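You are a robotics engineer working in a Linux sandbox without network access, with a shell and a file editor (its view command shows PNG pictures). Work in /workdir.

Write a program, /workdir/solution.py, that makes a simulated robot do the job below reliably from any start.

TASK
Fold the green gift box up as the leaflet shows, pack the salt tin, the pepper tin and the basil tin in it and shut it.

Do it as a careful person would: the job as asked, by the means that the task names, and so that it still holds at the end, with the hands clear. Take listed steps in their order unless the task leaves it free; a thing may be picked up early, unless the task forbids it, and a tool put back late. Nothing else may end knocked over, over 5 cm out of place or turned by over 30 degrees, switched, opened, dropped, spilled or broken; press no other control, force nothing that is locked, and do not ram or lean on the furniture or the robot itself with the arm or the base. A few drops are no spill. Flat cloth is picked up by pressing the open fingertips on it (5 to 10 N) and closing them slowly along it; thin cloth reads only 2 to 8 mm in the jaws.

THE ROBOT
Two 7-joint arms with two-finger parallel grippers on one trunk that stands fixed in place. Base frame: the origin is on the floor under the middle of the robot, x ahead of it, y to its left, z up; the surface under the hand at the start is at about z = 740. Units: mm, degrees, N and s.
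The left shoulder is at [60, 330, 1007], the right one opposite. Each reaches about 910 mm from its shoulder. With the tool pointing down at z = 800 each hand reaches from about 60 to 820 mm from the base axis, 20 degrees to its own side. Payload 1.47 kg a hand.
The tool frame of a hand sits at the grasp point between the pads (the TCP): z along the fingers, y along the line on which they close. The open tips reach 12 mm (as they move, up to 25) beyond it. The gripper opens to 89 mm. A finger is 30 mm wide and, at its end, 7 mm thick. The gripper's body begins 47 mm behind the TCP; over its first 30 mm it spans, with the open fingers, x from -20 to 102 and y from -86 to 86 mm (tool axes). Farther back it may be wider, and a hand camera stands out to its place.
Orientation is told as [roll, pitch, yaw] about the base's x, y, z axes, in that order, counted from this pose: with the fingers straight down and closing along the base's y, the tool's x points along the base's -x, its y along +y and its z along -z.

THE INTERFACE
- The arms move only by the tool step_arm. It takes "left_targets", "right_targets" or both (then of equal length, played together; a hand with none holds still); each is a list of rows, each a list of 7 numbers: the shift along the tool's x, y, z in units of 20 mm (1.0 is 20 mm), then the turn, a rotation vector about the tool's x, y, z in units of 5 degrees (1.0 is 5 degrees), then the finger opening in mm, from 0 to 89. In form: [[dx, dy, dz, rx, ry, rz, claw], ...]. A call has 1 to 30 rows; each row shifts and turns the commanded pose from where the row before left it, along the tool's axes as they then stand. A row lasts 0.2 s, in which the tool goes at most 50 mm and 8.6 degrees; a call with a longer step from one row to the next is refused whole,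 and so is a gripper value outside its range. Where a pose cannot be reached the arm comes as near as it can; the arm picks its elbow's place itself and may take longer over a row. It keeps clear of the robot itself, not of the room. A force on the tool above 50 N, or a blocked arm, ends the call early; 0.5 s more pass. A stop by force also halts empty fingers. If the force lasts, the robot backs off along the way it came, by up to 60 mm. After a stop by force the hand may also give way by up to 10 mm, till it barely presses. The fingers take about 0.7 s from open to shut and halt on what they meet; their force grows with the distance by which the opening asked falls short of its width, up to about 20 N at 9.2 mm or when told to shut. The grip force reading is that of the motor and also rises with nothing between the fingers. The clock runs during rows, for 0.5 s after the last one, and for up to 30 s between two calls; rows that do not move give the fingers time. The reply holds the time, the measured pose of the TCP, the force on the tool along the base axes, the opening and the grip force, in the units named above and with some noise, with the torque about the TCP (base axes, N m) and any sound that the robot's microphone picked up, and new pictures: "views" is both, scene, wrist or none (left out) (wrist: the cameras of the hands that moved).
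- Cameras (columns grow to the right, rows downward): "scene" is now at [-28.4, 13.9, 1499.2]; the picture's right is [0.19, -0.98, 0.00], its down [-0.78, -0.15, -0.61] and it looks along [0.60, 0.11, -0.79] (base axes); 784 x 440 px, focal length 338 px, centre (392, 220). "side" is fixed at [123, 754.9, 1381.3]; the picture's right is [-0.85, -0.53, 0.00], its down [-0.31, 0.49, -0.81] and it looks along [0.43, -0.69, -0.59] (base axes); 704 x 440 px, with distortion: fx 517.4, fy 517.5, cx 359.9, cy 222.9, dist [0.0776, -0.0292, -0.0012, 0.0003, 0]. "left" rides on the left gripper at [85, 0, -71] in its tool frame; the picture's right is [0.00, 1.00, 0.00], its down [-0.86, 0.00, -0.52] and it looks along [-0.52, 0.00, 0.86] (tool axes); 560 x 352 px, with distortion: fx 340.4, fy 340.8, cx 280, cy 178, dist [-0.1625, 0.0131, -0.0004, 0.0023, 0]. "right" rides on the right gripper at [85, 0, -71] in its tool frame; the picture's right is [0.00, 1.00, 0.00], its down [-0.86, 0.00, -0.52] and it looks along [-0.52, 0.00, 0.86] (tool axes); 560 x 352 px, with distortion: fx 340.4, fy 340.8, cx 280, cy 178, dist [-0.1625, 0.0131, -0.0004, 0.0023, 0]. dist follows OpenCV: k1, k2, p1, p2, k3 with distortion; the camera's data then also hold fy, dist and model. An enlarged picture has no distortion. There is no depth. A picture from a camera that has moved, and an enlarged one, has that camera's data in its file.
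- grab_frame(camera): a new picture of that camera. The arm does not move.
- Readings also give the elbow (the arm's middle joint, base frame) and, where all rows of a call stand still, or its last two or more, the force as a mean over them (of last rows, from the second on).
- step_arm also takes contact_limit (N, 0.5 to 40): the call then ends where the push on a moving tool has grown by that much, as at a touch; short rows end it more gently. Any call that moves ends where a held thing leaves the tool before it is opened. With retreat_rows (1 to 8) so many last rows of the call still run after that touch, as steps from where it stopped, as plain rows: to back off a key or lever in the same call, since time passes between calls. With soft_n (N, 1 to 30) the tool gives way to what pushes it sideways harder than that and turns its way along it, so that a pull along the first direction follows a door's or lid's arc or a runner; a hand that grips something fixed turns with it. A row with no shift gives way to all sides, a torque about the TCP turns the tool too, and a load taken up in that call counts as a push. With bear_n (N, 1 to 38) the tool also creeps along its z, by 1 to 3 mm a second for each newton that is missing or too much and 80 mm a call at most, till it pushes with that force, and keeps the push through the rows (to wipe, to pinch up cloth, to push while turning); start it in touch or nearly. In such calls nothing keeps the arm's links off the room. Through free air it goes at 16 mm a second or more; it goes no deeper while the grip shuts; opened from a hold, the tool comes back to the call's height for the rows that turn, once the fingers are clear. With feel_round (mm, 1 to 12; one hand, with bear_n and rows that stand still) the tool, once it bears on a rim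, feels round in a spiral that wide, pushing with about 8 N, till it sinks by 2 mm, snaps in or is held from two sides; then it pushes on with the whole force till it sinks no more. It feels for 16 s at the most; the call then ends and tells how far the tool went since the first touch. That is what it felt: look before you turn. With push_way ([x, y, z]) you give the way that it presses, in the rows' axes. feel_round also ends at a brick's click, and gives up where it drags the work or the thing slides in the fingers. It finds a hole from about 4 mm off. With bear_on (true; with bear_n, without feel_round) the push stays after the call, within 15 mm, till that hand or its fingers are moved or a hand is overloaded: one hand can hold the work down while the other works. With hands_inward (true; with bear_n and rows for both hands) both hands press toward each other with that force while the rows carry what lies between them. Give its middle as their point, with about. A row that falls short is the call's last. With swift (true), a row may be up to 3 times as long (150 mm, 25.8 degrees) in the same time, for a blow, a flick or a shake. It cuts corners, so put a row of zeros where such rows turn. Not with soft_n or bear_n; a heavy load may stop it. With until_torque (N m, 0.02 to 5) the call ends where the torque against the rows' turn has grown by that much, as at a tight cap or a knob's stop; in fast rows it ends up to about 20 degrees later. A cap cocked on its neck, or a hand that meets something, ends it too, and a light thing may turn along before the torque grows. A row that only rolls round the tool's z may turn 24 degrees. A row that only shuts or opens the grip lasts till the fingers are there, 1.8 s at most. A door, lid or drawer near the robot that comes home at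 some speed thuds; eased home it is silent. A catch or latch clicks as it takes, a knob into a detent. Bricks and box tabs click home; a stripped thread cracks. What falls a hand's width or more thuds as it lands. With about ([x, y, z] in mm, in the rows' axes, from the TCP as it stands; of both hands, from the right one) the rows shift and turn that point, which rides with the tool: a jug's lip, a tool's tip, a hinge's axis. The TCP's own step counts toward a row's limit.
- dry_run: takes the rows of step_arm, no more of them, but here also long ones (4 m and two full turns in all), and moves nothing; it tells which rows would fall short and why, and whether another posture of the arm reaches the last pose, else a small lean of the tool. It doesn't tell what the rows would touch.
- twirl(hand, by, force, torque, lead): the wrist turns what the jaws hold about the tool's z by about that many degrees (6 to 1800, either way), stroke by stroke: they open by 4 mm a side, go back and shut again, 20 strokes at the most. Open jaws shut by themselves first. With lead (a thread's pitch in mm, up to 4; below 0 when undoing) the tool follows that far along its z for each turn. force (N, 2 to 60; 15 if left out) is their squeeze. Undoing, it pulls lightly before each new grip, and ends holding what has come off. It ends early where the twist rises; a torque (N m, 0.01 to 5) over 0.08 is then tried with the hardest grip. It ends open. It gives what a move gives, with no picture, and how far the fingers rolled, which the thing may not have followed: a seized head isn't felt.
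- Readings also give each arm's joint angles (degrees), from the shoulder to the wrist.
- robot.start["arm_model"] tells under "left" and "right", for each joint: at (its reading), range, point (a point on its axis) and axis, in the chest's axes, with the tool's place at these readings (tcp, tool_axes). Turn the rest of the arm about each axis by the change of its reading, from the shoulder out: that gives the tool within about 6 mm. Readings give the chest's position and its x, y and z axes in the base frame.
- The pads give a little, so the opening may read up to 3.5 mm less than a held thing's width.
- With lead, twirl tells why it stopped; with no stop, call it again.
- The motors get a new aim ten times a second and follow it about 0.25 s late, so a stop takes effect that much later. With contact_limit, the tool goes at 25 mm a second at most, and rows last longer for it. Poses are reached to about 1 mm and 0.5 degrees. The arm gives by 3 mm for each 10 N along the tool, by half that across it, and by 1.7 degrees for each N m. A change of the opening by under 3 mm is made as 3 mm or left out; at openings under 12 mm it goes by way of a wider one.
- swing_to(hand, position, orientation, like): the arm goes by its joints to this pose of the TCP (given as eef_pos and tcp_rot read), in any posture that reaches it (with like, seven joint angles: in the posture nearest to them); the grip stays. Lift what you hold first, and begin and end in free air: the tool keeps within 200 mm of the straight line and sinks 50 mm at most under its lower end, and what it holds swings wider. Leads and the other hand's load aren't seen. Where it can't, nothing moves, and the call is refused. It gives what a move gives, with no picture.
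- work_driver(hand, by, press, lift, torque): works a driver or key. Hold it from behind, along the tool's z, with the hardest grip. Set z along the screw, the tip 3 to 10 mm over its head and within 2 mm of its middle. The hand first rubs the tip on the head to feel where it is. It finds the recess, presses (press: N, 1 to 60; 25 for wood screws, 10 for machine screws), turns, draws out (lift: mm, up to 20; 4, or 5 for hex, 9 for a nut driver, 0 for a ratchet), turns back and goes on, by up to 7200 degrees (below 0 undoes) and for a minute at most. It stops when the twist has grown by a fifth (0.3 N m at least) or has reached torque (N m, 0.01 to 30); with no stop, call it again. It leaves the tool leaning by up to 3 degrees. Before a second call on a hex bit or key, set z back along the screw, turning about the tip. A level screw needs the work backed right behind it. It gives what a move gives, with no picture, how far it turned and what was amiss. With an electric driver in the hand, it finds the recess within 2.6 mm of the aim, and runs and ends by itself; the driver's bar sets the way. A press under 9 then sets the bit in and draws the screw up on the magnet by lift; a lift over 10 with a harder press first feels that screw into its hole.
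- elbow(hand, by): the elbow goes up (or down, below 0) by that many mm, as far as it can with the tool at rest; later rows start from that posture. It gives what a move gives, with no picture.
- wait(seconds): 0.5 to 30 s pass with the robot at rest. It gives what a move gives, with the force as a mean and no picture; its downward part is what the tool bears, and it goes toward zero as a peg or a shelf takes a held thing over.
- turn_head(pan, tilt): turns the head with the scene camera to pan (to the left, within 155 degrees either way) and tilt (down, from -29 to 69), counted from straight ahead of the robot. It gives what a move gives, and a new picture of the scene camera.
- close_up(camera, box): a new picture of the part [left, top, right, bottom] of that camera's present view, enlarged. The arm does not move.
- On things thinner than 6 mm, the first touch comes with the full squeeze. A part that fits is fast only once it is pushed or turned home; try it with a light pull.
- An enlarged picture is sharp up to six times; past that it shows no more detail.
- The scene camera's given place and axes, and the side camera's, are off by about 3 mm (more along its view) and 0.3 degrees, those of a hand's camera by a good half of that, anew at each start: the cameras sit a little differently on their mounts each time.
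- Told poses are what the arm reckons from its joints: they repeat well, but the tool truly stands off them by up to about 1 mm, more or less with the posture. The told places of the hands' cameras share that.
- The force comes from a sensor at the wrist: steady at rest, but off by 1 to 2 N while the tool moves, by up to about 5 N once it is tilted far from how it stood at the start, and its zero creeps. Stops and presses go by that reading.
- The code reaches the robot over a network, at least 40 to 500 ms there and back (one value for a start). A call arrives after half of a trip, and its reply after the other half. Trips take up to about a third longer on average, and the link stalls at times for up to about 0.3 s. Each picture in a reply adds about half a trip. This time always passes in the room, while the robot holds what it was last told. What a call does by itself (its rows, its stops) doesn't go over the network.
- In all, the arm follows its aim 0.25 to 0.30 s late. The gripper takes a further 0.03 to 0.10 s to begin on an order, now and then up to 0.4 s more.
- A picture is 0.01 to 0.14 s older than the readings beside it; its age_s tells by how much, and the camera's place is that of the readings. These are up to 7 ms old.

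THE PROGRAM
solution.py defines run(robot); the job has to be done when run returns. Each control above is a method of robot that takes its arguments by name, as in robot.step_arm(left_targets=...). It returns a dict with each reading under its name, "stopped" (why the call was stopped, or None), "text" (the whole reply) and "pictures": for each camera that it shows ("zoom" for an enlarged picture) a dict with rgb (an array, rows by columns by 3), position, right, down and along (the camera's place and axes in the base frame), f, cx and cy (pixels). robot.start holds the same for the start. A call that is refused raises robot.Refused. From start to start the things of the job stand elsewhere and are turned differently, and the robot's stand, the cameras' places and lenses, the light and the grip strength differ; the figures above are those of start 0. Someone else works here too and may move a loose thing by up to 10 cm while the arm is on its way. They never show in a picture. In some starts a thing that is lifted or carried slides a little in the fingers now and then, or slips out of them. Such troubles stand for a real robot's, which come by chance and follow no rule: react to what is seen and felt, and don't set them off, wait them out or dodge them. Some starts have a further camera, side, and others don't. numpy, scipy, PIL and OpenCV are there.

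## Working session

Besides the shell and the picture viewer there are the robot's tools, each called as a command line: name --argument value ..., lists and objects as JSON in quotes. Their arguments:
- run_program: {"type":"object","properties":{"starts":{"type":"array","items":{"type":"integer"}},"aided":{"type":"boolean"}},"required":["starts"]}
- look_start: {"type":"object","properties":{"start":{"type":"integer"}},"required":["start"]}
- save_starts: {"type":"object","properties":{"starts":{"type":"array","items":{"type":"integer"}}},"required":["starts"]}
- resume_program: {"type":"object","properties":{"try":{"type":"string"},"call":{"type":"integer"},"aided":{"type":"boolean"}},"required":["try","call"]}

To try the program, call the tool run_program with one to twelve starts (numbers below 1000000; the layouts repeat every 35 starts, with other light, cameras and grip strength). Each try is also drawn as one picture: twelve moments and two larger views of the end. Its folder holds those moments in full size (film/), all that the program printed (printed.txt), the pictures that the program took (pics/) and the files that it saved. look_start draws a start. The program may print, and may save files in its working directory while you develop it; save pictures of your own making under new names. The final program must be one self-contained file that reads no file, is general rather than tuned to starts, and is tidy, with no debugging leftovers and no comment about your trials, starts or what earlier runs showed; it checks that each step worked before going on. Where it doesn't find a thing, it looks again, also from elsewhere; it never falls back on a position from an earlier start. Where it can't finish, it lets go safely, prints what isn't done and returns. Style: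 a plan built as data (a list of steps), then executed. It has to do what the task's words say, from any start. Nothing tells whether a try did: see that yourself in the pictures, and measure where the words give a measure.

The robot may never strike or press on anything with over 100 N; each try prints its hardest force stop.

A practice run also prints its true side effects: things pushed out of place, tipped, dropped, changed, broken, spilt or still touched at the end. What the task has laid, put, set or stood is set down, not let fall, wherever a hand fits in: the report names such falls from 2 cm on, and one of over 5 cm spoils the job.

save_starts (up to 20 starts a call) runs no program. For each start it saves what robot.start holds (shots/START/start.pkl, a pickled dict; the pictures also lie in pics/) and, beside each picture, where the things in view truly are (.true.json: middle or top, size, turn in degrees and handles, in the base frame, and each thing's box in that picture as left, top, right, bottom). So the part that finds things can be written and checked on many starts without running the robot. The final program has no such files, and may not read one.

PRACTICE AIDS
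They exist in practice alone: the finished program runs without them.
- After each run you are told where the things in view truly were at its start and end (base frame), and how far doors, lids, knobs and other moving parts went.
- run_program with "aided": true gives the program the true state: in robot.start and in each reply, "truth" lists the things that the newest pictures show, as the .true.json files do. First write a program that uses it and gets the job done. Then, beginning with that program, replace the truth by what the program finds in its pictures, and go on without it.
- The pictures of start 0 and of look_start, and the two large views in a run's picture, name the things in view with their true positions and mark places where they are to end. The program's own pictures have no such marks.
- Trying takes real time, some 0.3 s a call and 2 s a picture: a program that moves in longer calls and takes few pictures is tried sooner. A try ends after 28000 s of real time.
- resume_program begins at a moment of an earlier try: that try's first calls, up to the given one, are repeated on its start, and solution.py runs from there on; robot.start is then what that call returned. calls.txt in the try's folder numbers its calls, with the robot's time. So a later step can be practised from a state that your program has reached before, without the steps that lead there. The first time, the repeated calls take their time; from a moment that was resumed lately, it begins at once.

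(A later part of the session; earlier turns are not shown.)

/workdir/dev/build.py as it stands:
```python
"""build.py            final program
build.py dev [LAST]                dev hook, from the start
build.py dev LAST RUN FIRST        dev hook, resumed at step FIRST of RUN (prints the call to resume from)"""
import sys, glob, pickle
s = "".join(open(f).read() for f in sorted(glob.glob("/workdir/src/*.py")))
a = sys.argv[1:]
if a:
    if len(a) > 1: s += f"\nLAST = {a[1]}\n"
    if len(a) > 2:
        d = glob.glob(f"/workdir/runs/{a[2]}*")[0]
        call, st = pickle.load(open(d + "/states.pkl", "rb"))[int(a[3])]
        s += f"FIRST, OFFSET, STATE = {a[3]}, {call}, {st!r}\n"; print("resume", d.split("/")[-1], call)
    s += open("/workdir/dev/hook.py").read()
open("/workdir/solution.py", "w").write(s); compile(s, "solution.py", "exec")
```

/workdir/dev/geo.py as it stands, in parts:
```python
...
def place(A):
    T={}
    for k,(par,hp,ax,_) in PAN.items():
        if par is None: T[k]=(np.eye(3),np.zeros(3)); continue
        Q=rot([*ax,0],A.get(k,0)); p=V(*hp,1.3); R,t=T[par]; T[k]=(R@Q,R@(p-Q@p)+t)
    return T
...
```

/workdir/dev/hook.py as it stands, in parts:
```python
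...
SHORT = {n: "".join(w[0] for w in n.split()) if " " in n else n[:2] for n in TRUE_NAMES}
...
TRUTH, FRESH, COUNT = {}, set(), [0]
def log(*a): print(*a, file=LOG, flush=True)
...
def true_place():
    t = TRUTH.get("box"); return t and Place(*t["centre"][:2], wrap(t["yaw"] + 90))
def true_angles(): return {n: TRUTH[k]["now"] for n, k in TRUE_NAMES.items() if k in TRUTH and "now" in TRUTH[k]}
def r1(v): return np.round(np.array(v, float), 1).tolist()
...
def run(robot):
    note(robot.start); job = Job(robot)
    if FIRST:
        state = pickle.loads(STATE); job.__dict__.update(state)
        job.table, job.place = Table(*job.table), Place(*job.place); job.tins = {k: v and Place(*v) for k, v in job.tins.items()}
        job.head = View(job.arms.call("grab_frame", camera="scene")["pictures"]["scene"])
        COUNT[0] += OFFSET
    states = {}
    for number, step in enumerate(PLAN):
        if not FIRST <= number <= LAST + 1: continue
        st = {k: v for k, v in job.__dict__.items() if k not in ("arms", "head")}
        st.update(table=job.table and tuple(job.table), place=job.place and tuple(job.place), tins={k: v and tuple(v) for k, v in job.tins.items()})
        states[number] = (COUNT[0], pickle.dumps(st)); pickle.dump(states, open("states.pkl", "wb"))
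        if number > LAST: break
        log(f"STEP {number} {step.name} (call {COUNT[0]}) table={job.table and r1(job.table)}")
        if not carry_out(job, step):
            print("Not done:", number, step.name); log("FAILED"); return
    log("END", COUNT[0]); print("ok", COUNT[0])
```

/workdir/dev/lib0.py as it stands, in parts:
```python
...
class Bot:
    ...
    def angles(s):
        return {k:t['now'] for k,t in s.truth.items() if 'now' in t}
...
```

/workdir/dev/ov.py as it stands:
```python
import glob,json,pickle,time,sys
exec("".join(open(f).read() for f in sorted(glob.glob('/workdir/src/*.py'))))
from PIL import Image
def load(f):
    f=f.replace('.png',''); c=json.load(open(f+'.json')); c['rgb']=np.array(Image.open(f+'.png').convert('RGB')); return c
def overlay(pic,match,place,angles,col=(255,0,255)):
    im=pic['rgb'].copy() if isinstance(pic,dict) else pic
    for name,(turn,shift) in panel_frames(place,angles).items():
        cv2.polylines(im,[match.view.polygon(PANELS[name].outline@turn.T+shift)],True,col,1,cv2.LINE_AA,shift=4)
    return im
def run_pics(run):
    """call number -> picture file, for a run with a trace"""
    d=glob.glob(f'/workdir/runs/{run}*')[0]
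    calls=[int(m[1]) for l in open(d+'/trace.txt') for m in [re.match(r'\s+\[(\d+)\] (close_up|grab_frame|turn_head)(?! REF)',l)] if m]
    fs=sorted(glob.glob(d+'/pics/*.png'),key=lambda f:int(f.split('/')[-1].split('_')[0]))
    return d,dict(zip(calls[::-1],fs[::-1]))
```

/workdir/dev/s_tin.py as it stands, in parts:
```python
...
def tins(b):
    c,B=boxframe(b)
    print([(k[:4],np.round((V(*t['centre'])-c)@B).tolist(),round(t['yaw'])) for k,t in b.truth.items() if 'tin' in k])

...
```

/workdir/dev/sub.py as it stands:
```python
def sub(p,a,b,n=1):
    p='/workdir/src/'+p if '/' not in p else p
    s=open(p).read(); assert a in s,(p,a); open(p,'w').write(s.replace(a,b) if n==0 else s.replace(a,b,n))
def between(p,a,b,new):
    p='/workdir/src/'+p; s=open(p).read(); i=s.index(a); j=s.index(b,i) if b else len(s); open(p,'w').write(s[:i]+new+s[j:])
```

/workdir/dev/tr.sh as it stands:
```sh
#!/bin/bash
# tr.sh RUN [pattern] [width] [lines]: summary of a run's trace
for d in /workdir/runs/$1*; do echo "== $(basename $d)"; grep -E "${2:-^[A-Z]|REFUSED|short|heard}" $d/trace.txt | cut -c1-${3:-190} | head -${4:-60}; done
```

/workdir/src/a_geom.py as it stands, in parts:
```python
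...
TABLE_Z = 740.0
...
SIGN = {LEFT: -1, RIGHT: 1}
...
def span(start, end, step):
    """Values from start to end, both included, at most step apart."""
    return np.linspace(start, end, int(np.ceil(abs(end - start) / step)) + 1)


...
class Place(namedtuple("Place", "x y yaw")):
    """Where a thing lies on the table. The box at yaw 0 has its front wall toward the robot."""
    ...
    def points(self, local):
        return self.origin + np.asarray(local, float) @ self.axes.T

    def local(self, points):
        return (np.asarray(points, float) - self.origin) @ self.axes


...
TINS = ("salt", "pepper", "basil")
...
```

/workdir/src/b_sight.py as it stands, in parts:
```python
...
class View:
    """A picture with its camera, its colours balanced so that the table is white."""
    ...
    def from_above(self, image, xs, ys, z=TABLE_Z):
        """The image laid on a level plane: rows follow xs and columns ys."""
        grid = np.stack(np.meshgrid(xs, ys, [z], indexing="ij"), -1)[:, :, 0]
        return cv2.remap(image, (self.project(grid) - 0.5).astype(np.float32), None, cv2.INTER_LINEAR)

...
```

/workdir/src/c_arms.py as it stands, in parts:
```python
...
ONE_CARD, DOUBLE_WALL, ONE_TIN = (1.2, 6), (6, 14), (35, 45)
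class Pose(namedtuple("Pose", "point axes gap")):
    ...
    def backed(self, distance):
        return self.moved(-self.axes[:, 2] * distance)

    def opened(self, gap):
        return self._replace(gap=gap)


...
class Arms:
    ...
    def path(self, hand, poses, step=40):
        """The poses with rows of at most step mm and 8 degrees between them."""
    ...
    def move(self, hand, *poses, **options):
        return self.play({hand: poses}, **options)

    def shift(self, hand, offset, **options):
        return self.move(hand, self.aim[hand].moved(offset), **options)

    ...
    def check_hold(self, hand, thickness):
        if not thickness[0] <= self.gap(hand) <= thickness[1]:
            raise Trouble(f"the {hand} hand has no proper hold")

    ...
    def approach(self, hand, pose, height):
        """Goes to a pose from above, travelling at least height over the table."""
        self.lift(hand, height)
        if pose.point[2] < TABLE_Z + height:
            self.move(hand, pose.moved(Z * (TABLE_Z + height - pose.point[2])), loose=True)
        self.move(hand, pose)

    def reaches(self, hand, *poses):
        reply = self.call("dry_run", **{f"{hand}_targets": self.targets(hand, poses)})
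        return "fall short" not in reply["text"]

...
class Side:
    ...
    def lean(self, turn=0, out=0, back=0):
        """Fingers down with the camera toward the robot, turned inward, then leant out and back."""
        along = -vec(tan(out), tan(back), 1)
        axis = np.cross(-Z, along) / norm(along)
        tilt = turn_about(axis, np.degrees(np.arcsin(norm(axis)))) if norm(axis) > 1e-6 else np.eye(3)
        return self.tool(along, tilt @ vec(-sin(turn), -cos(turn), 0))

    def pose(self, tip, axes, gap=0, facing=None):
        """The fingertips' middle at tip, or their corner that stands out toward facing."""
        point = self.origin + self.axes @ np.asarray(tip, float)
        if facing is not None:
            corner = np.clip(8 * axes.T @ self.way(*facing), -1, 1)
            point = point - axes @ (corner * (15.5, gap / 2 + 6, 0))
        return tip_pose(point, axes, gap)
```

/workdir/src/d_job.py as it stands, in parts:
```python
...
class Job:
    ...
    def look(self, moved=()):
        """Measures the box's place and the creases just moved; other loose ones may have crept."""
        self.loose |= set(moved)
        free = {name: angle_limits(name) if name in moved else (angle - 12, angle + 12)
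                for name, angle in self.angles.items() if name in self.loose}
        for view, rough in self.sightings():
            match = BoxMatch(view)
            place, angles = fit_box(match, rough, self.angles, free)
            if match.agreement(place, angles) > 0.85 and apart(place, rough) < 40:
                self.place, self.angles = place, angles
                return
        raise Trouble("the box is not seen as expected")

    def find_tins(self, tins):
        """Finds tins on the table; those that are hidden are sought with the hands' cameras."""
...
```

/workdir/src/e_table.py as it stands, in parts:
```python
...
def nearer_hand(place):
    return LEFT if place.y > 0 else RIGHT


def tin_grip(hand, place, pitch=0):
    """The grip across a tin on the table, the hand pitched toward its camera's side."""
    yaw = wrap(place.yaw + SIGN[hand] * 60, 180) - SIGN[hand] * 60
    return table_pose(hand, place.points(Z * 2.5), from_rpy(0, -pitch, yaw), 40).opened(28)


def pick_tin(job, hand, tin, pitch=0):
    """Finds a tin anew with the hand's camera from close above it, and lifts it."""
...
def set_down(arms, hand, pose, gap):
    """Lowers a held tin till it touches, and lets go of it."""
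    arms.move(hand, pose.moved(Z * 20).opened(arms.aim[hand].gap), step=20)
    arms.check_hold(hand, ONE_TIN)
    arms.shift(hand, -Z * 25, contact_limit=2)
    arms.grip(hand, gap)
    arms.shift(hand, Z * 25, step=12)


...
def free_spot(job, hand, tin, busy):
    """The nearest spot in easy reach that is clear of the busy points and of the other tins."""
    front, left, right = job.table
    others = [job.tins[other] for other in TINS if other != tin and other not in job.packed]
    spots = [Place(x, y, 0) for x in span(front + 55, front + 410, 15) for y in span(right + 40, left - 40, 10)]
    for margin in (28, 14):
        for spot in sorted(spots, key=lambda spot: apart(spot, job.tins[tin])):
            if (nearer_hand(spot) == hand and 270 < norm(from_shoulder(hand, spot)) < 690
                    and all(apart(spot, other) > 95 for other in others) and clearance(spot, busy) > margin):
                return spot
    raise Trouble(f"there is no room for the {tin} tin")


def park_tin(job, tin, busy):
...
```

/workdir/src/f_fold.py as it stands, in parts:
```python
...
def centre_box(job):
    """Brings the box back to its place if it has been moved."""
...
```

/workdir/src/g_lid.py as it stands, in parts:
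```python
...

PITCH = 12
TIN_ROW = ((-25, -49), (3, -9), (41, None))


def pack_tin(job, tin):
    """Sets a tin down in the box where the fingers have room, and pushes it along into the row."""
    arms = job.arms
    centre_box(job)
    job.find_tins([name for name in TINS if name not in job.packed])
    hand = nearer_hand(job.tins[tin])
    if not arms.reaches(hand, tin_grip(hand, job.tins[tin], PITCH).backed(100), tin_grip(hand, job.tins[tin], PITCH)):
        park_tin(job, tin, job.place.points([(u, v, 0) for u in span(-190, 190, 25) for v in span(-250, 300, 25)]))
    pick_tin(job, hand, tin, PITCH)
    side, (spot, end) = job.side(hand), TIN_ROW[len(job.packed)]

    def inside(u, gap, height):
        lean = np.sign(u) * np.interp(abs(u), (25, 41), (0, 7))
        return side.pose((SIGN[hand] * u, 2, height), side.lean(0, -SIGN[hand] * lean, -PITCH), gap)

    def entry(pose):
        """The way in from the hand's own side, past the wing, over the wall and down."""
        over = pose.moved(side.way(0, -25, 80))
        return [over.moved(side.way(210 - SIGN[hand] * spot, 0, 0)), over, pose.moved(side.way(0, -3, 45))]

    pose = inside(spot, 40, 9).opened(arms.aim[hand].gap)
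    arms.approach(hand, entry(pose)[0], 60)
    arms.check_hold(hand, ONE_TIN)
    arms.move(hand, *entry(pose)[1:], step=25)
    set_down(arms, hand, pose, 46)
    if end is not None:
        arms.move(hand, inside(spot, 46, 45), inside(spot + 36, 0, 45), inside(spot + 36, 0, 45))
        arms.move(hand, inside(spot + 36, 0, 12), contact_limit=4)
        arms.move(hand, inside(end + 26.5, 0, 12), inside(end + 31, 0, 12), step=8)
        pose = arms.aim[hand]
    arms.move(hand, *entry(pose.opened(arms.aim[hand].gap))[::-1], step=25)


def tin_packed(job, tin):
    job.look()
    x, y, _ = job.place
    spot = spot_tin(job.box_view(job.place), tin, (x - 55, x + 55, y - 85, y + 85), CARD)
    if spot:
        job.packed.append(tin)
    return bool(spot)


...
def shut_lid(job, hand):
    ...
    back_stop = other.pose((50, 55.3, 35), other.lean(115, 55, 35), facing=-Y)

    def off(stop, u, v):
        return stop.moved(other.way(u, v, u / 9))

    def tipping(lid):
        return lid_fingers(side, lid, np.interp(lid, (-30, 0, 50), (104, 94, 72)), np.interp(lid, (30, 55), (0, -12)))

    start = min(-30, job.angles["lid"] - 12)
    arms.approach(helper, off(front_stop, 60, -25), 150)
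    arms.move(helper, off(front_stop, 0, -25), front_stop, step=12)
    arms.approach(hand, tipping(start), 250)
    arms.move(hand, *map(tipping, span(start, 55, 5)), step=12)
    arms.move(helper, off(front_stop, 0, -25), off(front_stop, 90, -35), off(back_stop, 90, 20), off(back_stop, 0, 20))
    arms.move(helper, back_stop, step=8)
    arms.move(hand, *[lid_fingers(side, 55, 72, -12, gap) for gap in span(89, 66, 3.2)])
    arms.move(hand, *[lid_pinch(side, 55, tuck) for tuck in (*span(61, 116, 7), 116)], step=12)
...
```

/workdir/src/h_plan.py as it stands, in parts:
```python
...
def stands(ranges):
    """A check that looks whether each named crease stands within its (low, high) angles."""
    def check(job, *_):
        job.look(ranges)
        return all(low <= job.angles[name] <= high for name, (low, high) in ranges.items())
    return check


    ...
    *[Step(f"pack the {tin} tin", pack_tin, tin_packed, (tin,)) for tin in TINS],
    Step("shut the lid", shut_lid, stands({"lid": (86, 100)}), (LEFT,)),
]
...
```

```bash
cd /workdir; cat dev/r1.py; python3 - <<'E'
import sys; sys.path.insert(0,'dev')
from sub import *
sub('d_job.py','> 0.85 and','> 0.6 and')
sub('e_table.py','270 < norm','305 < norm')
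between('g_lid.py','PITCH = 12','def tin_packed','''PITCH = 12
TIN_SLOTS = (-51, 51, 0)


def pack_tin(job, tin):
    """Sets a tin down near the box's middle, where the hand has room, and pushes it to its slot."""
    arms = job.arms
    centre_box(job)
    job.find_tins([name for name in TINS if name not in job.packed])
    hand = nearer_hand(job.tins[tin])
    grip = tin_grip(hand, job.tins[tin], PITCH)
    if not arms.reaches(hand, grip.backed(100), grip):
        park_tin(job, tin, job.place.points([(u, v, 0) for u in span(-190, 190, 25) for v in span(-250, 300, 25)]))
    pick_tin(job, hand, tin, PITCH)
    side, slot = job.side(hand), SIGN[hand] * TIN_SLOTS[len(job.packed)]
    way = np.sign(slot)

    def inside(u, height, gap=0, v=2):
        return side.pose((u, v, height), side.lean(0, 0, -PITCH), 40).opened(gap)

    def entry(u, gap):
        """The way in from the hand's own side, past the wing, over the wall and down."""
        return inside(210, 89, gap, -23), inside(u, 89, gap, -23), inside(u, 54, gap, -1)

    arms.approach(hand, entry(25 * way, 28)[0], 60)
    arms.check_hold(hand, ONE_TIN)
    arms.move(hand, *entry(25 * way, 28)[1:], step=25)
    set_down(arms, hand, inside(25 * way, 9), 45)
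    if slot:
        arms.move(hand, inside(25 * way, 45, 45), inside(-12 * way, 45), inside(-12 * way, 45))
        arms.move(hand, inside(-12 * way, 12), contact_limit=4)
        arms.move(hand, inside(slot - 30 * way, 12), inside(15 * way, 12), step=8)
    arms.move(hand, *entry(15 * way, arms.aim[hand].gap)[::-1], step=25)


''')
E
python3 dev/r1.py
```

```text
import pickle,time
exec(open('/workdir/solution.py').read().split('# =====')[0])
class J: pass
for i,(t,b,tins) in enumerate(pickle.load(open('dev/layouts.pkl','rb'))):
    j=J(); j.table=Table(*t); j.place=Place(*b); j.tins={k:Place(*v) for k,v in tins.items()}; j.packed=[]
    p=j.place; o=[]; t0=time.time()
    for _ in range(4):
        d,pl=next_leg(j.table,p,j.table.flat)
        cs=[dict(zip(HANDS,c)) for c in zip(*[cage_poses(h,pl,d,2) for h in HANDS])]
        o.append((int(pl[-1].yaw),int(min(c[h].point[0] for c in cs for h in HANDS)-t[0]),int(max(norm(from_shoulder(h,c[h].point)) for c in cs for h in HANDS)),int(max(q.points(BLANK_RIM)[:,0].max() for q in pl)-t[0])))
        p=pl[-1]
        if abs(p.yaw)<1: break
    busy=busy_points(j); mv=tins_in_the_way(j); g=[]
    for tin in mv:
        try: j.tins[tin]=free_spot(j,nearer_hand(j.tins[tin]),tin,busy); g.append((tin[:2],[int(x) for x in j.tins[tin][:2]],int(clearance(j.tins[tin],busy))))
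        except Trouble: g.append((tin,'NONE'))
    print(i,int(b[2]),o,g,round(time.time()-t0,1))
0 130 [(86, 28, 732, 442), (0, 27, 688, 440)] [] 0.0
1 -7 [(0, 32, 605, 420)] [] 0.0
2 -83 [(0, 64, 700, 474)] [('pe', [465, -332], 29)] 0.1
3 -103 [(0, 28, 742, 445)] [('sa', [571, 272], 31)] 0.0
4 57 [(0, 78, 600, 442)] [('pe', [573, -250], 34), ('ba', [440, -240], 36)] 0.0
5 -11 [(0, 83, 474, 470)] [('sa', [380, 284], 37), ('pe', [336, -314], 33)] 0.0
6 27 [(0, 46, 543, 440)] [] 0.0
7 -16 [(0, 39, 531, 402)] [] 0.0
8 44 [(0, 81, 550, 442)] [] 0.0
9 -3 [(0, 38, 547, 431)] [] 0.0
10 144 [(86, 26, 752, 406), (0, 28, 676, 440)] [] 0.0
11 37 [(0, 83, 519, 442)] [('pe', [367, -256], 28)] 0.1
12 53 [(0, 77, 625, 441)] [('sa', [470, 264], 33)] 0.0
13 4 [(0, 80, 569, 480)] [('pe', [543, -282], 32)] 0.1
14 -9 [(0, 32, 591, 461)] [('sa', [445, 341], 37)] 0.0
15 -125 [(-86, 20, 729, 395), (0, 18, 690, 440)] [('sa', [587, 266], 29), ('ba', [675, -297], 30)] 0.1
16 -69 [(0, 29, 715, 451)] [('sa', [546, 244], 28)] 0.1
17 -16 [(0, 84, 549, 487)] [('ba', [358, -230], 30)] 0.1
18 11 [(0, 83, 546, 428)] [('sa', [449, 230], 30)] 0.0
19 97 [(0, 46, 685, 459)] [] 0.0
```

```bash
cd /workdir; python3 dev/build.py; python3 dev/r1.py | cut -d']' -f2- | tr '\n' ';'; python3 dev/build.py dev 19 067_start5 16
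```

```text
 [] 0.0; [] 0.0; [('pe', [465, -332], 29)] 0.1; [('sa', [571, 272], 31)] 0.0; [('pe', [573, -250], 34), ('ba', [440, -240], 36)] 0.0; [('sa', [380, 284], 37), ('pe', [365, -324], 37)] 0.0; [] 0.0; [] 0.0; [] 0.0; [] 0.0; [] 0.0; [('pe', [367, -256], 28)] 0.1; [('sa', [470, 264], 33)] 0.0; [('pe', [543, -282], 32)] 0.1; [('sa', [445, 341], 37)] 0.0; [('sa', [587, 266], 29), ('ba', [675, -297], 30)] 0.1; [('sa', [546, 244], 28)] 0.1; [('ba', [358, -230], 30)] 0.1; [('sa', [449, 230], 30)] 0.0; [] 0.0;resume 067_start5 387
```

resume_program --try "067_start5" --call 387 --aided true

```text
start 5: the program ran to its end; ended at 1059 s after 122 calls; force stops 0; side effects: none; picture: runs/068_start5/film.png
truly, at the start (base frame, mm): green gift box middle [469.0, -56.0, 741.0], turned -101.0 degrees; salt tin middle [376.0, 243.0, 749.0], turned -24.0 degrees; green gift box inside top [472.0, -57.0, 743.0], turned -101.0 degrees; pepper tin middle [341.0, -255.0, 749.0], turned 132.0 degrees; basil tin middle [599.0, -263.0, 749.0], turned 136.0 degrees; green gift box left inner wall middle [503.0, 129.0, 741.0], turned to 0.0 degrees (shut 90.0, open 0.0); green gift box left wall top middle [497.0, 96.0, 741.0], turned to 0.0 degrees (shut 90.0, open 0.0); green gift box left front ear middle [406.0, 66.0, 741.0], turned to -0.0 degrees (shut 90.0, open 0.0); green gift box left outer wall middle [491.0, 62.0, 741.0], turned to -0.0 degrees (shut 90.0, open 0.0); green gift box left back ear middle [571.0, 35.0, 741.0], turned to 0.0 degrees (shut 90.0, open 0.0); green gift box front wall middle [385.0, -41.0, 741.0], turned to 0.0 degrees (shut 90.0, open 0.0); green gift box back wall middle [553.0, -72.0, 741.0], turned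 to -0.0 degrees (shut 90.0, open 0.0); green gift box right inner wall middle [434.0, -242.0, 741.0], turned to 0.0 degrees (shut 90.0, open 0.0); green gift box right wall top middle [440.0, -209.0, 741.0], turned to 0.0 degrees (shut 90.0, open 0.0); green gift box left lid wing middle [654.0, 11.0, 741.0], turned to 0.0 degrees (shut 90.0, open 0.0); green gift box right outer wall middle [446.0, -174.0, 741.0], turned to -0.0 degrees (shut 90.0, open 0.0)
truly, at the end (base frame, mm): green gift box middle [482.0, -3.0, 741.0], turned -91.0 degrees; salt tin middle [485.0, 52.0, 752.0], turned -2.0 degrees; pepper tin middle [486.0, -57.0, 752.0], turned -179.0 degrees; basil tin middle [488.0, -3.0, 752.0], turned 180.0 degrees; green gift box right wall top middle [480.0, -88.0, 805.0], turned to 87.6 degrees (shut 90.0, open 0.0); green gift box left wall top middle [483.0, 82.0, 805.0], turned to 86.4 degrees (shut 90.0, open 0.0); green gift box right outer wall middle [480.0, -91.0, 773.0], turned to 89.6 degrees (shut 90.0, open 0.0); green gift box right front ear middle [450.0, -87.0, 772.0], turned to 89.5 degrees (shut 90.0, open 0.0); green gift box right lid wing middle [482.0, -80.0, 779.0], turned to 89.8 degrees (shut 90.0, open 0.0); green gift box right inner wall middle [480.0, -84.0, 774.0], turned to 91.8 degrees (shut 90.0, open 0.0); green gift box left outer wall middle [483.0, 86.0, 773.0], turned to 89.6 degrees (shut 90.0, open 0.0); green gift box left lid wing middle [484.0, 74.0, 779.0], turned to 89.1 degrees (shut 90.0, open 0.0); green gift box left inner wall middle [483.0, 78.0, 774.0], turned to 92.9 degrees (shut 90.0, open 0.0); green gift box lid middle [482.0, -3.0, 802.0], turned to 91.5 degrees (shut 90.0, open 0.0); green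 gift box front wall middle [427.0, -2.0, 773.0], turned to 89.3 degrees (shut 90.0, open 0.0); green gift box tuck flap middle [430.0, -2.0, 772.0], turned to 88.1 degrees (shut 90.0, open 0.0)
truly, parts that move: green gift box left inner wall turns from 90 (shut) to 0 (open) degrees: 0 at the start, 0 to 93 on the way, 92.9 at the end; green gift box left wall top turns from 90 (shut) to 0 (open) degrees: 0 at the start, 0 to 87.7 on the way, 86.4 at the end; green gift box left front ear turns from 90 (shut) to 0 (open) degrees: -0 at the start, -0 to -0 on the way, -0 at the end; green gift box left outer wall turns from 90 (shut) to 0 (open) degrees: -0 at the start, -0 to 90.4 on the way, 89.6 at the end; green gift box left back ear turns from 90 (shut) to 0 (open) degrees: 0 at the start, 0 to 0 on the way, 0 at the end; green gift box front wall turns from 90 (shut) to 0 (open) degrees: 0 at the start, 0 to 90.1 on the way, 89.3 at the end; green gift box back wall turns from 90 (shut) to 0 (open) degrees: -0 at the start, -0 to 91.2 on the way, 91 at the end; green gift box right inner wall turns from 90 (shut) to 0 (open) degrees: 0 at the start, 0 to 119.7 on the way, 91.8 at the end
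ok 509
```

```bash
cd /workdir; dev/tr.sh 068 "^[A-Z]|REFUSED|short|heard|shut_lid|set_down" 400 70 | sed -E 's/q=\[[^]]*\]//; s/(lfe|lbe|lo|lt|rfe|rbe|ro|rt|ri)=[0-9]+ //g' | cut -c1-170
```

```text
== 068_start5
STEP 16 pack the salt tin (call 388) table=[288.0, 468.0, -482.0]
TIN salt [365.0, 280.0, 0.0] err=[-1.0, -2.0, 0.0]
TIN pepper [339.0, -324.0, 0.0] err=[2.0, 0.0, 0.0]
TIN basil [599.0, -262.0, 137.0] err=[0.0, 1.0, 1.0]
TIN salt [368.0, 280.5, 0.0] err=[2.0, -1.5, 0.0]
  [405] t=874.9 pack_tin/set_down L p=[487, 20, 794] F=[0, 0, 0] g=40.0   | fr=90 ba=91 li=-19 li=93 lw=89 rw=90 @490,-4,0
  [406] t=876.9 pack_tin/set_down L p=[488, 20, 774] F=[0, 0, 0] g=40.0  stopped in row 1 (left hand): the force on the tool changed  | fr=90 ba=91 li=-19 li=93 lw=89 rw=
  [407] t=878.5 set_down/grip L p=[488, 20, 774] F=[0, 0, 0] g=45.1   | fr=90 ba=91 li=-19 li=93 lw=89 rw=90 @490,-4,0
  [408] t=879.9 pack_tin/set_down L p=[487, 21, 799] F=[0, 0, 0] g=45.1   | fr=90 ba=91 li=-19 li=93 lw=89 rw=90 @490,-4,0
LOOK [416] [490.8, -1.7, 0.7] err=[0.8, 0.3, 0.7] li=-15/-19 tu=59/64 lw=90/89 rw=91/90 0.6s
STEP 17 pack the pepper tin (call 417) table=[288.0, 468.0, -482.0]
TIN pepper [339.0, -324.0, 0.0] err=[2.0, 0.0, 0.0]
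TIN basil [599.0, -262.0, 137.0] err=[0.0, 1.0, 1.0]
  [421] dry_run (row 2: the arm would meet the robot's body; short by 89.0 mm and 0.0 degrees; another posture of the arm reac
TIN pepper [337.0, -323.0, 0.0] err=[0.0, 1.0, 0.0]
  [432] t=914.1 park_tin/set_down R p=[372, -322, 787] F=[0, 0, 0] g=40.0   | fr=90 ba=91 tu=64 li=93 lw=89 rw=90 @490,-2,0
  [433] t=916.1 park_tin/set_down R p=[372, -323, 767] F=[0, 0, 0] g=40.0  stopped in row 1 (right hand): the force on the tool changed | fr=90 ba=91 tu=64 li=93 lw=89 rw
  [434] t=917.8 set_down/grip R p=[372, -323, 767] F=[0, 0, 0] g=60.0   | fr=90 ba=91 tu=64 li=93 lw=89 rw=90 @490,-2,0
  [435] t=919.2 park_tin/set_down R p=[372, -322, 792] F=[0, 0, 0] g=60.0   | fr=90 ba=91 tu=64 li=93 lw=89 rw=90 @490,-2,0
TIN pepper [373.1, -321.5, 0.0] err=[1.1, 1.5, 0.0]
  [449] t=940.0 pack_tin/set_down R p=[487, -26, 791] F=[0, 0, 0] g=40.0   | fr=90 ba=91 li=-19 li=93 lw=89 rw=90 @490,-2,0
  [450] t=942.0 pack_tin/set_down R p=[487, -26, 772] F=[0, 0, 0] g=40.0  stopped in row 1 (right hand): the force on the tool changed | fr=90 ba=91 li=-19 li=93 lw=89 rw
  [451] t=943.6 set_down/grip R p=[487, -26, 772] F=[0, 0, 0] g=44.8   | fr=90 ba=91 li=-19 li=93 lw=89 rw=90 @490,-2,0
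  [452] t=945.0 pack_tin/set_down R p=[487, -26, 798] F=[0, -1, 0] g=44.8   | fr=90 ba=91 li=-19 li=93 lw=89 rw=90 @490,-2,0
LOOK [460] [490.8, -1.9, 0.7] err=[0.8, 0.1, 0.7] li=-15/-19 tu=59/64 lw=90/89 rw=91/90 0.4s
STEP 18 pack the basil tin (call 461) table=[288.0, 468.0, -482.0]
TIN basil [599.0, -262.0, 137.0] err=[0.0, 1.0, 1.0]
TIN basil [599.0, -261.5, 136.0] err=[0.0, 1.5, 0.0]
  [476] t=982.1 pack_tin/set_down R p=[488, -3, 792] F=[0, 0, -1] g=40.0   | fr=90 ba=91 li=-19 li=93 lw=89 rw=90 @490,-2,0
  [477] t=983.9 pack_tin/set_down R p=[488, -2, 778] F=[0, 0, 0] g=40.0  stopped in row 1 (right hand): the force on the tool changed | fr=90 ba=91 li=-19 li=93 lw=89 rw=
  [478] t=985.5 set_down/grip R p=[488, -2, 778] F=[0, 0, 0] g=44.8   | fr=90 ba=91 li=-19 li=93 lw=89 rw=90 @490,-2,0
  [479] t=987.0 pack_tin/set_down R p=[488, -3, 802] F=[0, 0, 0] g=44.8   | fr=90 ba=91 li=-19 li=93 lw=89 rw=90 @490,-2,0
LOOK [484] [491.1, -1.9, 0.6] err=[1.1, 0.1, 0.6] li=-15/-19 tu=59/64 lw=89/89 rw=91/90 0.4s
STEP 19 shut the lid (call 485) table=[288.0, 468.0, -482.0]
  [486] t=1000.4 shut_lid/approach R p=[389, -131, 890] F=[0, 0, -1] g=0.0   | fr=90 ba=91 li=-19 tu=64 li=93 lw=89 rw=90 @490,-2,0
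  [487] t=1001.9 shut_lid/approach R p=[390, -131, 814] F=[0, 0, 0] g=0.0   | fr=90 ba=91 li=-19 tu=64 li=93 rw=90 @490,-2,0
  [488] t=1004.6 shut_lid R p=[413, -71, 809] F=[0, 0, 0] g=0.0   | fr=90 ba=91 li=-19 tu=64 li=93 rw=90 @491,-2,1
  [489] t=1008.2 shut_lid/approach L p=[549, -21, 991] F=[0, 0, 0] g=88.8   | fr=90 ba=91 li=-19 tu=64 li=93 lw=89 rw=90 @491,-2,1
  [490] t=1010.4 shut_lid/approach L p=[549, -22, 907] F=[0, 0, 0] g=88.8   | fr=90 ba=91 li=-19 tu=64 li=93 lw=89 rw=90 @491,-2,1
  [491] t=1014.8 shut_lid L p=[441, -23, 868] F=[0, 1, 3] g=88.8   | fr=90 ba=91 li=55 tu=64 li=93 lw=89 rw=90 @491,-3,0
  [492] t=1020.2 shut_lid R p=[590, -61, 793] F=[0, 0, -1] g=0.0   | fr=90 ba=91 li=54 tu=64 li=93 lw=89 rw=90 @490,-2,0
  [493] t=1022.3 shut_lid R p=[570, -60, 793] F=[0, 0, 0] g=0.0   | fr=90 ba=91 li=54 tu=64 li=93 lw=89 rw=90 @490,-2,0
  [494] t=1025.0 shut_lid L p=[454, -23, 873] F=[0, 0, 2] g=66.4   | fr=90 ba=91 li=52 tu=64 li=93 lw=89 rw=90 @486,-3,0
  [495] t=1028.4 shut_lid L p=[452, -23, 858] F=[-1, 0, 2] g=40.0  stopped in row 11 (left hand): the held thing left the tool; | fr=90 ba=91 li=57 tu=105 li=93 lw=89 rw=
  [496] t=1029.4 shut_lid L p=[454, -23, 856] F=[-2, 0, 2] g=40.0   | fr=90 ba=91 li=57 tu=108 li=93 lw=89 rw=90 @495,-2,0
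  [497] t=1031.4 shut_lid L p=[447, -23, 837] F=[0, 0, 3] g=39.2   | fr=90 ba=91 li=67 tu=112 li=93 lw=89 rw=90 @495,-2,0
  [498] t=1034.2 shut_lid L p=[442, -22, 852] F=[0, 1, 3] g=70.4   | fr=89 ba=91 li=64 tu=104 li=93 lw=89 rw=90 @485,-2,-1
  [499] t=1037.6 shut_lid L p=[432, -23, 822] F=[-1, 1, 2] g=70.1   | fr=89 ba=91 li=91 tu=88 li=93 lw=89 rw=90 @482,-3,-1
  [500] t=1041.4 shut_lid/wait L p=[432, -23, 822] F=[-1, 0, 2] g=70.1 R p=[570, -61, 793] F=[0, 0, 0] g=0.0  | fr=89 ba=91 li=91 tu=88 li=93 lw=89 rw=90 @482,-3,-1
  [501] t=1043.5 shut_lid L p=[443, -22, 861] F=[0, 0, 0] g=70.1   | fr=89 ba=91 li=92 tu=88 li=93 lw=89 rw=90 @482,-3,-1
  [502] t=1045.3 shut_lid R p=[591, -152, 803] F=[0, 0, 0] g=0.0   | fr=89 ba=91 li=92 tu=88 li=93 lw=89 rw=90 @482,-3,-1
LOOK [509] [481.4, -2.8, -0.9] err=[-0.7, 0.2, 0.1] li=93/92 tu=90/88? lw=89/89 rw=91/90 0.8s
END 509
```

View /workdir/runs/068_start5/film.png

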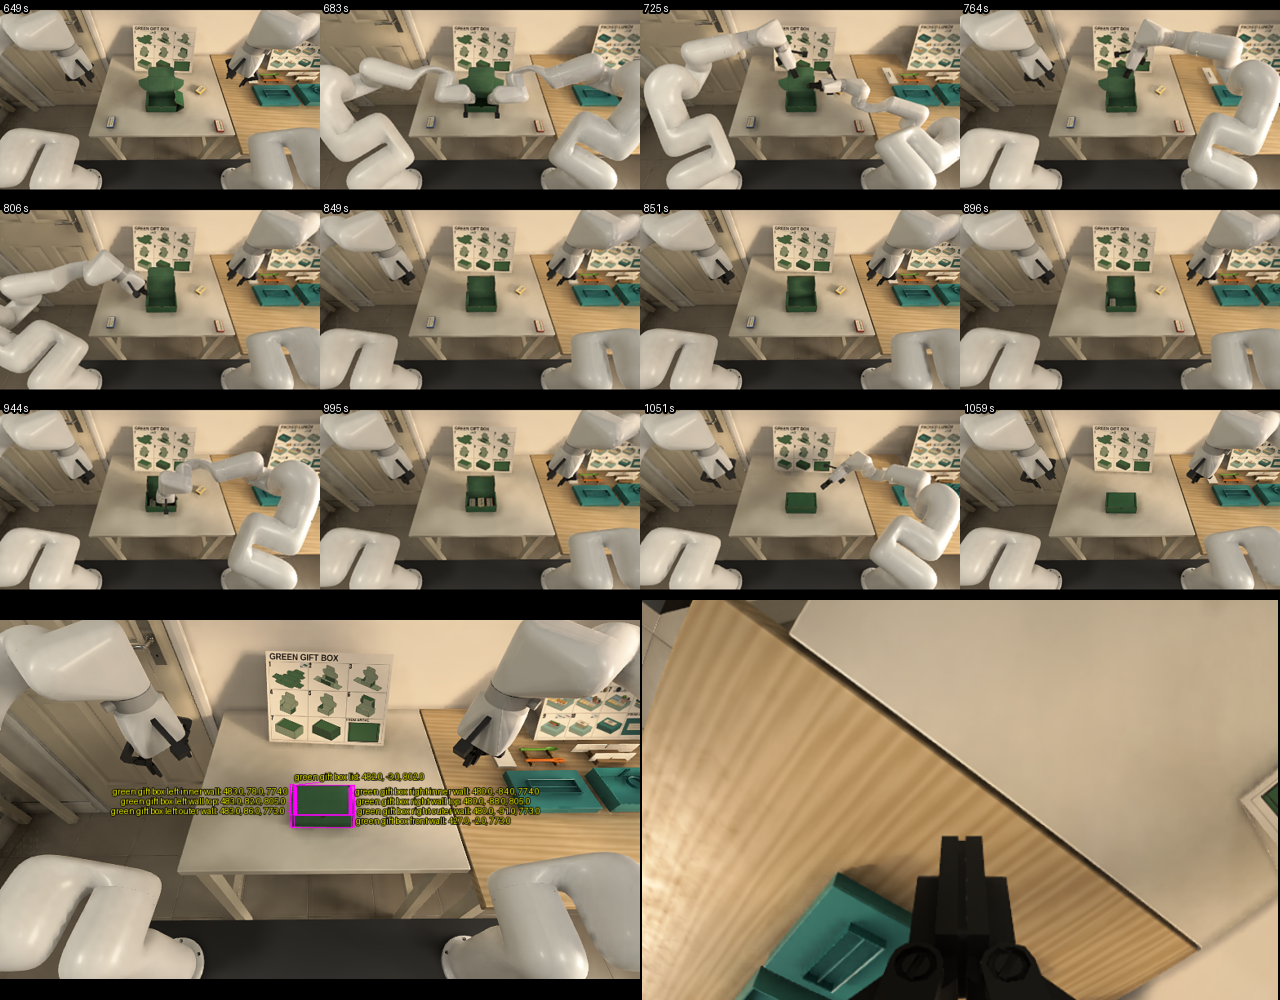

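```bash
cd /workdir; cat > dev/inbox.py <<'E'
exec(open('/workdir/dev/ov.py').read())
rows=[]
for run in sys.argv[1:]:
    d,P=run_pics(run); L=pickle.load(open(d+'/looks.pkl','rb')); st=pickle.load(open(d+'/states.pkl','rb')); ims=[]
    for l in [l for l in L if l['call']>st[16][0]][:4]:
        pl=Place(*l['place']); x,y,_=pl; v=View(load(P[l['call']]),*l['err'])
        im=np.clip(v.from_above(v.rgb,np.arange(x+60,x-50,-.5),np.arange(y+100,y-100,-.5),TABLE_Z+20.6)*230,0,255).astype(np.uint8)
        for u in (-75,-30,0,30,75): im[:30,200+2*u]=(255,0,255)
        ims.append(im)
    rows.append(np.hstack(ims+[ims[0]*0]*(4-len(ims))))
Image.fromarray(np.vstack(rows)).save('/tmp/m.png')
E
python3 dev/inbox.py 068; grep -n "stopped" runs/068_start5/calls.txt | tail -5 | cut -c1-300
```

```text
(no output)
```

View /tmp/m.png

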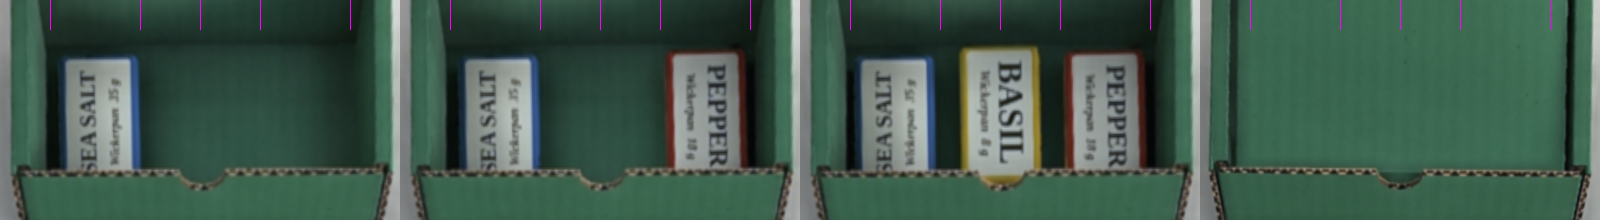

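```bash
cd /workdir; python3 - <<'E'
import sys; sys.path.insert(0,'dev')
from sub import *
sub('g_lid.py','(-51, 51, 0)','(-50, 50, 0)')
sub('g_lid.py','inside(25 * way, 9), 45)','inside(25 * way, 9), 44)')
sub('g_lid.py','inside(25 * way, 45, 45)','inside(25 * way, 45, 44)')
sub('g_lid.py','start = min(-30, job.angles["lid"] - 12)','start = min(job.angles["lid"] - 14, 40)')
sub('e_table.py','arms.shift(hand, -Z * 25, contact_limit=2)','arms.shift(hand, -Z * 25, contact_limit=3.5)')
sub('h_plan.py','stands({"lid": (86, 100)})','stands({"lid": (86, 100), "tuck": (-10, 115)})')
sub('dev/hook.py','''    log("END", COUNT[0])''','''    tp = true_place(); log("TINS", [r1(tp.local(TRUTH[t + " tin"]["centre"])) for t in TINS], {SHORT[k]: round(v) for k, v in true_angles().items()})
    log("END", COUNT[0])''')
E
python3 dev/build.py dev 19
```

```text
(no output)
```

run_program --starts '[10,14]' --aided true

```text
start 10: the program ran to its end; ended at 1316 s after 663 calls; force stops 0; side effects: none; picture: runs/069_start10/film.png
truly, at the start (base frame, mm): green gift box middle [628.0, 2.0, 741.0], turned 54.0 degrees; salt tin middle [501.0, 272.0, 749.0], turned -4.0 degrees; green gift box inside top [625.0, 4.0, 743.0], turned 54.0 degrees; pepper tin middle [535.0, -314.0, 749.0], turned 77.0 degrees; basil tin middle [739.0, -298.0, 749.0], turned 158.0 degrees; green gift box tuck flap middle [427.0, 149.0, 741.0], turned to -0.0 degrees (shut 90.0, open 0.0); green gift box lid middle [491.0, 102.0, 741.0], turned to -0.0 degrees (shut 90.0, open 0.0); green gift box right lid wing middle [551.0, 183.0, 741.0], turned to 0.0 degrees (shut 90.0, open 0.0); green gift box left lid wing middle [432.0, 21.0, 741.0], turned to 0.0 degrees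 (shut 90.0, open 0.0); green gift box back wall middle [559.0, 52.0, 741.0], turned to -0.0 degrees (shut 90.0, open 0.0); green gift box right back ear middle [625.0, 139.0, 741.0], turned to 0.0 degrees (shut 90.0, open 0.0); green gift box left back ear middle [496.0, -36.0, 741.0], turned to 0.0 degrees (shut 90.0, open 0.0); green gift box left inner wall middle [516.0, -151.0, 741.0], turned to 0.0 degrees (shut 90.0, open 0.0); green gift box right outer wall middle [699.0, 98.0, 741.0], turned to -0.0 degrees (shut 90.0, open 0.0); green gift box left wall top middle [536.0, -123.0, 741.0], turned to 0.0 degrees (shut 90.0, open 0.0); green gift box left outer wall middle [557.0, -95.0, 741.0], turned to -0.0 degrees (shut 90.0, open 0.0)
truly, at the end (base frame, mm): green gift box middle [483.0, -34.0, 741.0], turned -93.0 degrees; salt tin middle [488.0, 19.0, 752.0], turned -4.0 degrees; green gift box inside top [487.0, -34.0, 743.0], turned -93.0 degrees; pepper tin middle [484.0, -87.0, 752.0], turned 178.0 degrees; basil tin middle [485.0, -34.0, 752.0], turned 178.0 degrees; green gift box right wall top middle [479.0, -119.0, 805.0], turned to 87.1 degrees (shut 90.0, open 0.0); green gift box right outer wall middle [479.0, -122.0, 773.0], turned to 89.6 degrees (shut 90.0, open 0.0); green gift box right front ear middle [449.0, -117.0, 772.0], turned to 89.5 degrees (shut 90.0, open 0.0); green gift box right lid wing middle [480.0, -111.0, 780.0], turned to 89.8 degrees (shut 90.0, open 0.0); green gift box right inner wall middle [479.0, -115.0, 774.0], turned to 92.2 degrees (shut 90.0, open 0.0); green gift box right back ear middle [509.0, -120.0, 771.0], turned to 89.5 degrees (shut 90.0, open 0.0); green gift box left wall top middle [487.0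, 52.0, 804.0], turned to 93.5 degrees (shut 90.0, open 0.0); green gift box lid middle [484.0, -34.0, 803.0], turned to 90.5 degrees (shut 90.0, open 0.0); green gift box left front ear middle [457.0, 53.0, 772.0], turned to 89.5 degrees (shut 90.0, open 0.0); green gift box left outer wall middle [487.0, 55.0, 773.0], turned to 89.6 degrees (shut 90.0, open 0.0); green gift box left lid wing middle [488.0, 44.0, 780.0], turned to 89.0 degrees (shut 90.0, open 0.0)
truly, parts that move: green gift box tuck flap turns from 90 (shut) to 0 (open) degrees: -0 at the start, -4 to 113.6 on the way, 89.1 at the end; green gift box lid turns from 90 (shut) to 0 (open) degrees: -0 at the start, -38 to 90.5 on the way, 90.5 at the end; green gift box right lid wing turns from 90 (shut) to 0 (open) degrees: 0 at the start, -5.7 to 151.4 on the way, 89.8 at the end; green gift box left lid wing turns from 90 (shut) to 0 (open) degrees: 0 at the start, -9.5 to 150.2 on the way, 89 at the end; green gift box back wall turns from 90 (shut) to 0 (open) degrees: -0 at the start, -0.3 to 136.4 on the way, 91 at the end; green gift box right back ear turns from 90 (shut) to 0 (open) degrees: 0 at the start, -2.6 to 150.9 on the way, 89.5 at the end; green gift box left back ear turns from 90 (shut) to 0 (open) degrees: 0 at the start, -1.3 to 149.2 on the way, 89.5 at the end; green gift box left inner wall turns from 90 (shut) to 0 (open) degrees: 0 at the start, 0 to 112.1 on the way, 85.8 at the end
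Trouble in 'fold the left side up and latch it': the left wall's tabs did not click
Trouble in 'fold the left side up and latch it': the left wall's tabs did not click
Trouble in 'fold the left side up and latch it': the left wall's tabs did not click
ok 663

start 14: the program ran to its end; ended at 875 s after 449 calls; force stops 0; side effects: none; picture: runs/069_start14/film.png
truly, at the start (base frame, mm): green gift box middle [569.0, 35.0, 741.0], turned -99.0 degrees; salt tin middle [443.0, 321.0, 749.0], turned 96.0 degrees; green gift box inside top [573.0, 34.0, 743.0], turned -99.0 degrees; pepper tin middle [631.0, -245.0, 749.0], turned 132.0 degrees; basil tin middle [789.0, -235.0, 749.0], turned -109.0 degrees; green gift box left front ear middle [504.0, 156.0, 741.0], turned to -0.0 degrees (shut 90.0, open 0.0); green gift box left wall top middle [594.0, 188.0, 741.0], turned to 0.0 degrees (shut 90.0, open 0.0); green gift box left inner wall middle [600.0, 222.0, 741.0], turned to 0.0 degrees (shut 90.0, open 0.0); green gift box left outer wall middle [589.0, 153.0, 741.0], turned to -0.0 degrees (shut 90.0, open 0.0); green gift box front wall middle [485.0, 49.0, 741.0], turned to 0.0 degrees (shut 90.0, open 0.0); green gift box left back ear middle [670.0, 129.0, 741.0], turned to 0.0 degrees (shut 90.0, open 0.0); green gift box right inner wall middle [539.0, -152.0, 741.0], turned to 0.0 degrees (shut 90.0, open 0.0); green gift box right front ear middle [469.0, -59.0, 741.0], turned to -0.0 degrees (shut 90.0, open 0.0); green gift box right wall top middle [545.0, -118.0, 741.0], turned to 0.0 degrees (shut 90.0, open 0.0); green gift box back wall middle [654.0, 21.0, 741.0], turned to -0.0 degrees (shut 90.0, open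 0.0); green gift box right outer wall middle [550.0, -83.0, 741.0], turned to -0.0 degrees (shut 90.0, open 0.0)
truly, at the end (base frame, mm): green gift box middle [482.0, 46.0, 741.0], turned -91.0 degrees; salt tin middle [486.0, 100.0, 752.0], turned -2.0 degrees; pepper tin middle [484.0, -8.0, 752.0], turned 179.0 degrees; basil tin middle [485.0, 45.0, 752.0], turned -1.0 degrees; green gift box left wall top middle [484.0, 131.0, 805.0], turned to 84.2 degrees (shut 90.0, open 0.0); green gift box left front ear middle [454.0, 132.0, 772.0], turned to 89.5 degrees (shut 90.0, open 0.0); green gift box left outer wall middle [484.0, 134.0, 773.0], turned to 89.6 degrees (shut 90.0, open 0.0); green gift box left lid wing middle [485.0, 123.0, 780.0], turned to 90.1 degrees (shut 90.0, open 0.0); green gift box left inner wall middle [484.0, 127.0, 774.0], turned to 95.1 degrees (shut 90.0, open 0.0); green gift box left back ear middle [514.0, 130.0, 771.0], turned to 89.5 degrees (shut 90.0, open 0.0); green gift box lid middle [483.0, 46.0, 803.0], turned to 90.4 degrees (shut 90.0, open 0.0); green gift box right wall top middle [480.0, -39.0, 805.0], turned to 86.6 degrees (shut 90.0, open 0.0); green gift box tuck flap middle [431.0, 47.0, 774.0], turned to 89.2 degrees (shut 90.0, open 0.0); green gift box front wall middle [428.0, 47.0, 773.0], turned to 89.2 degrees (shut 90.0, open 0.0); green gift box right outer wall middle [480.0, -43.0, 773.0], turned to 89.6 degrees (shut 90.0, open 0.0); green gift box right front ear middle [450.0, -39.0, 772.0], turned to 89.5 degrees (shut 90.0, open 0.0)
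truly, parts that move: green gift box left front ear turns from 90 (shut) to 0 (open) degrees: -0 at the start, -19.6 to 146.5 on the way, 89.5 at the end; green gift box left wall top turns from 90 (shut) to 0 (open) degrees: 0 at the start, 0 to 87.9 on the way, 84.2 at the end; green gift box left inner wall turns from 90 (shut) to 0 (open) degrees: 0 at the start, 0 to 117.1 on the way, 95.1 at the end; green gift box left outer wall turns from 90 (shut) to 0 (open) degrees: -0 at the start, -0 to 91.1 on the way, 89.6 at the end; green gift box front wall turns from 90 (shut) to 0 (open) degrees: 0 at the start, 0 to 143.5 on the way, 89.2 at the end; green gift box left back ear turns from 90 (shut) to 0 (open) degrees: 0 at the start, -1.4 to 150 on the way, 89.5 at the end; green gift box right inner wall turns from 90 (shut) to 0 (open) degrees: 0 at the start, 0 to 121.2 on the way, 92.8 at the end; green gift box right front ear turns from 90 (shut) to 0 (open) degrees: -0 at the start, -19.6 to 145.1 on the way, 89.5 at the end
ok 449
```

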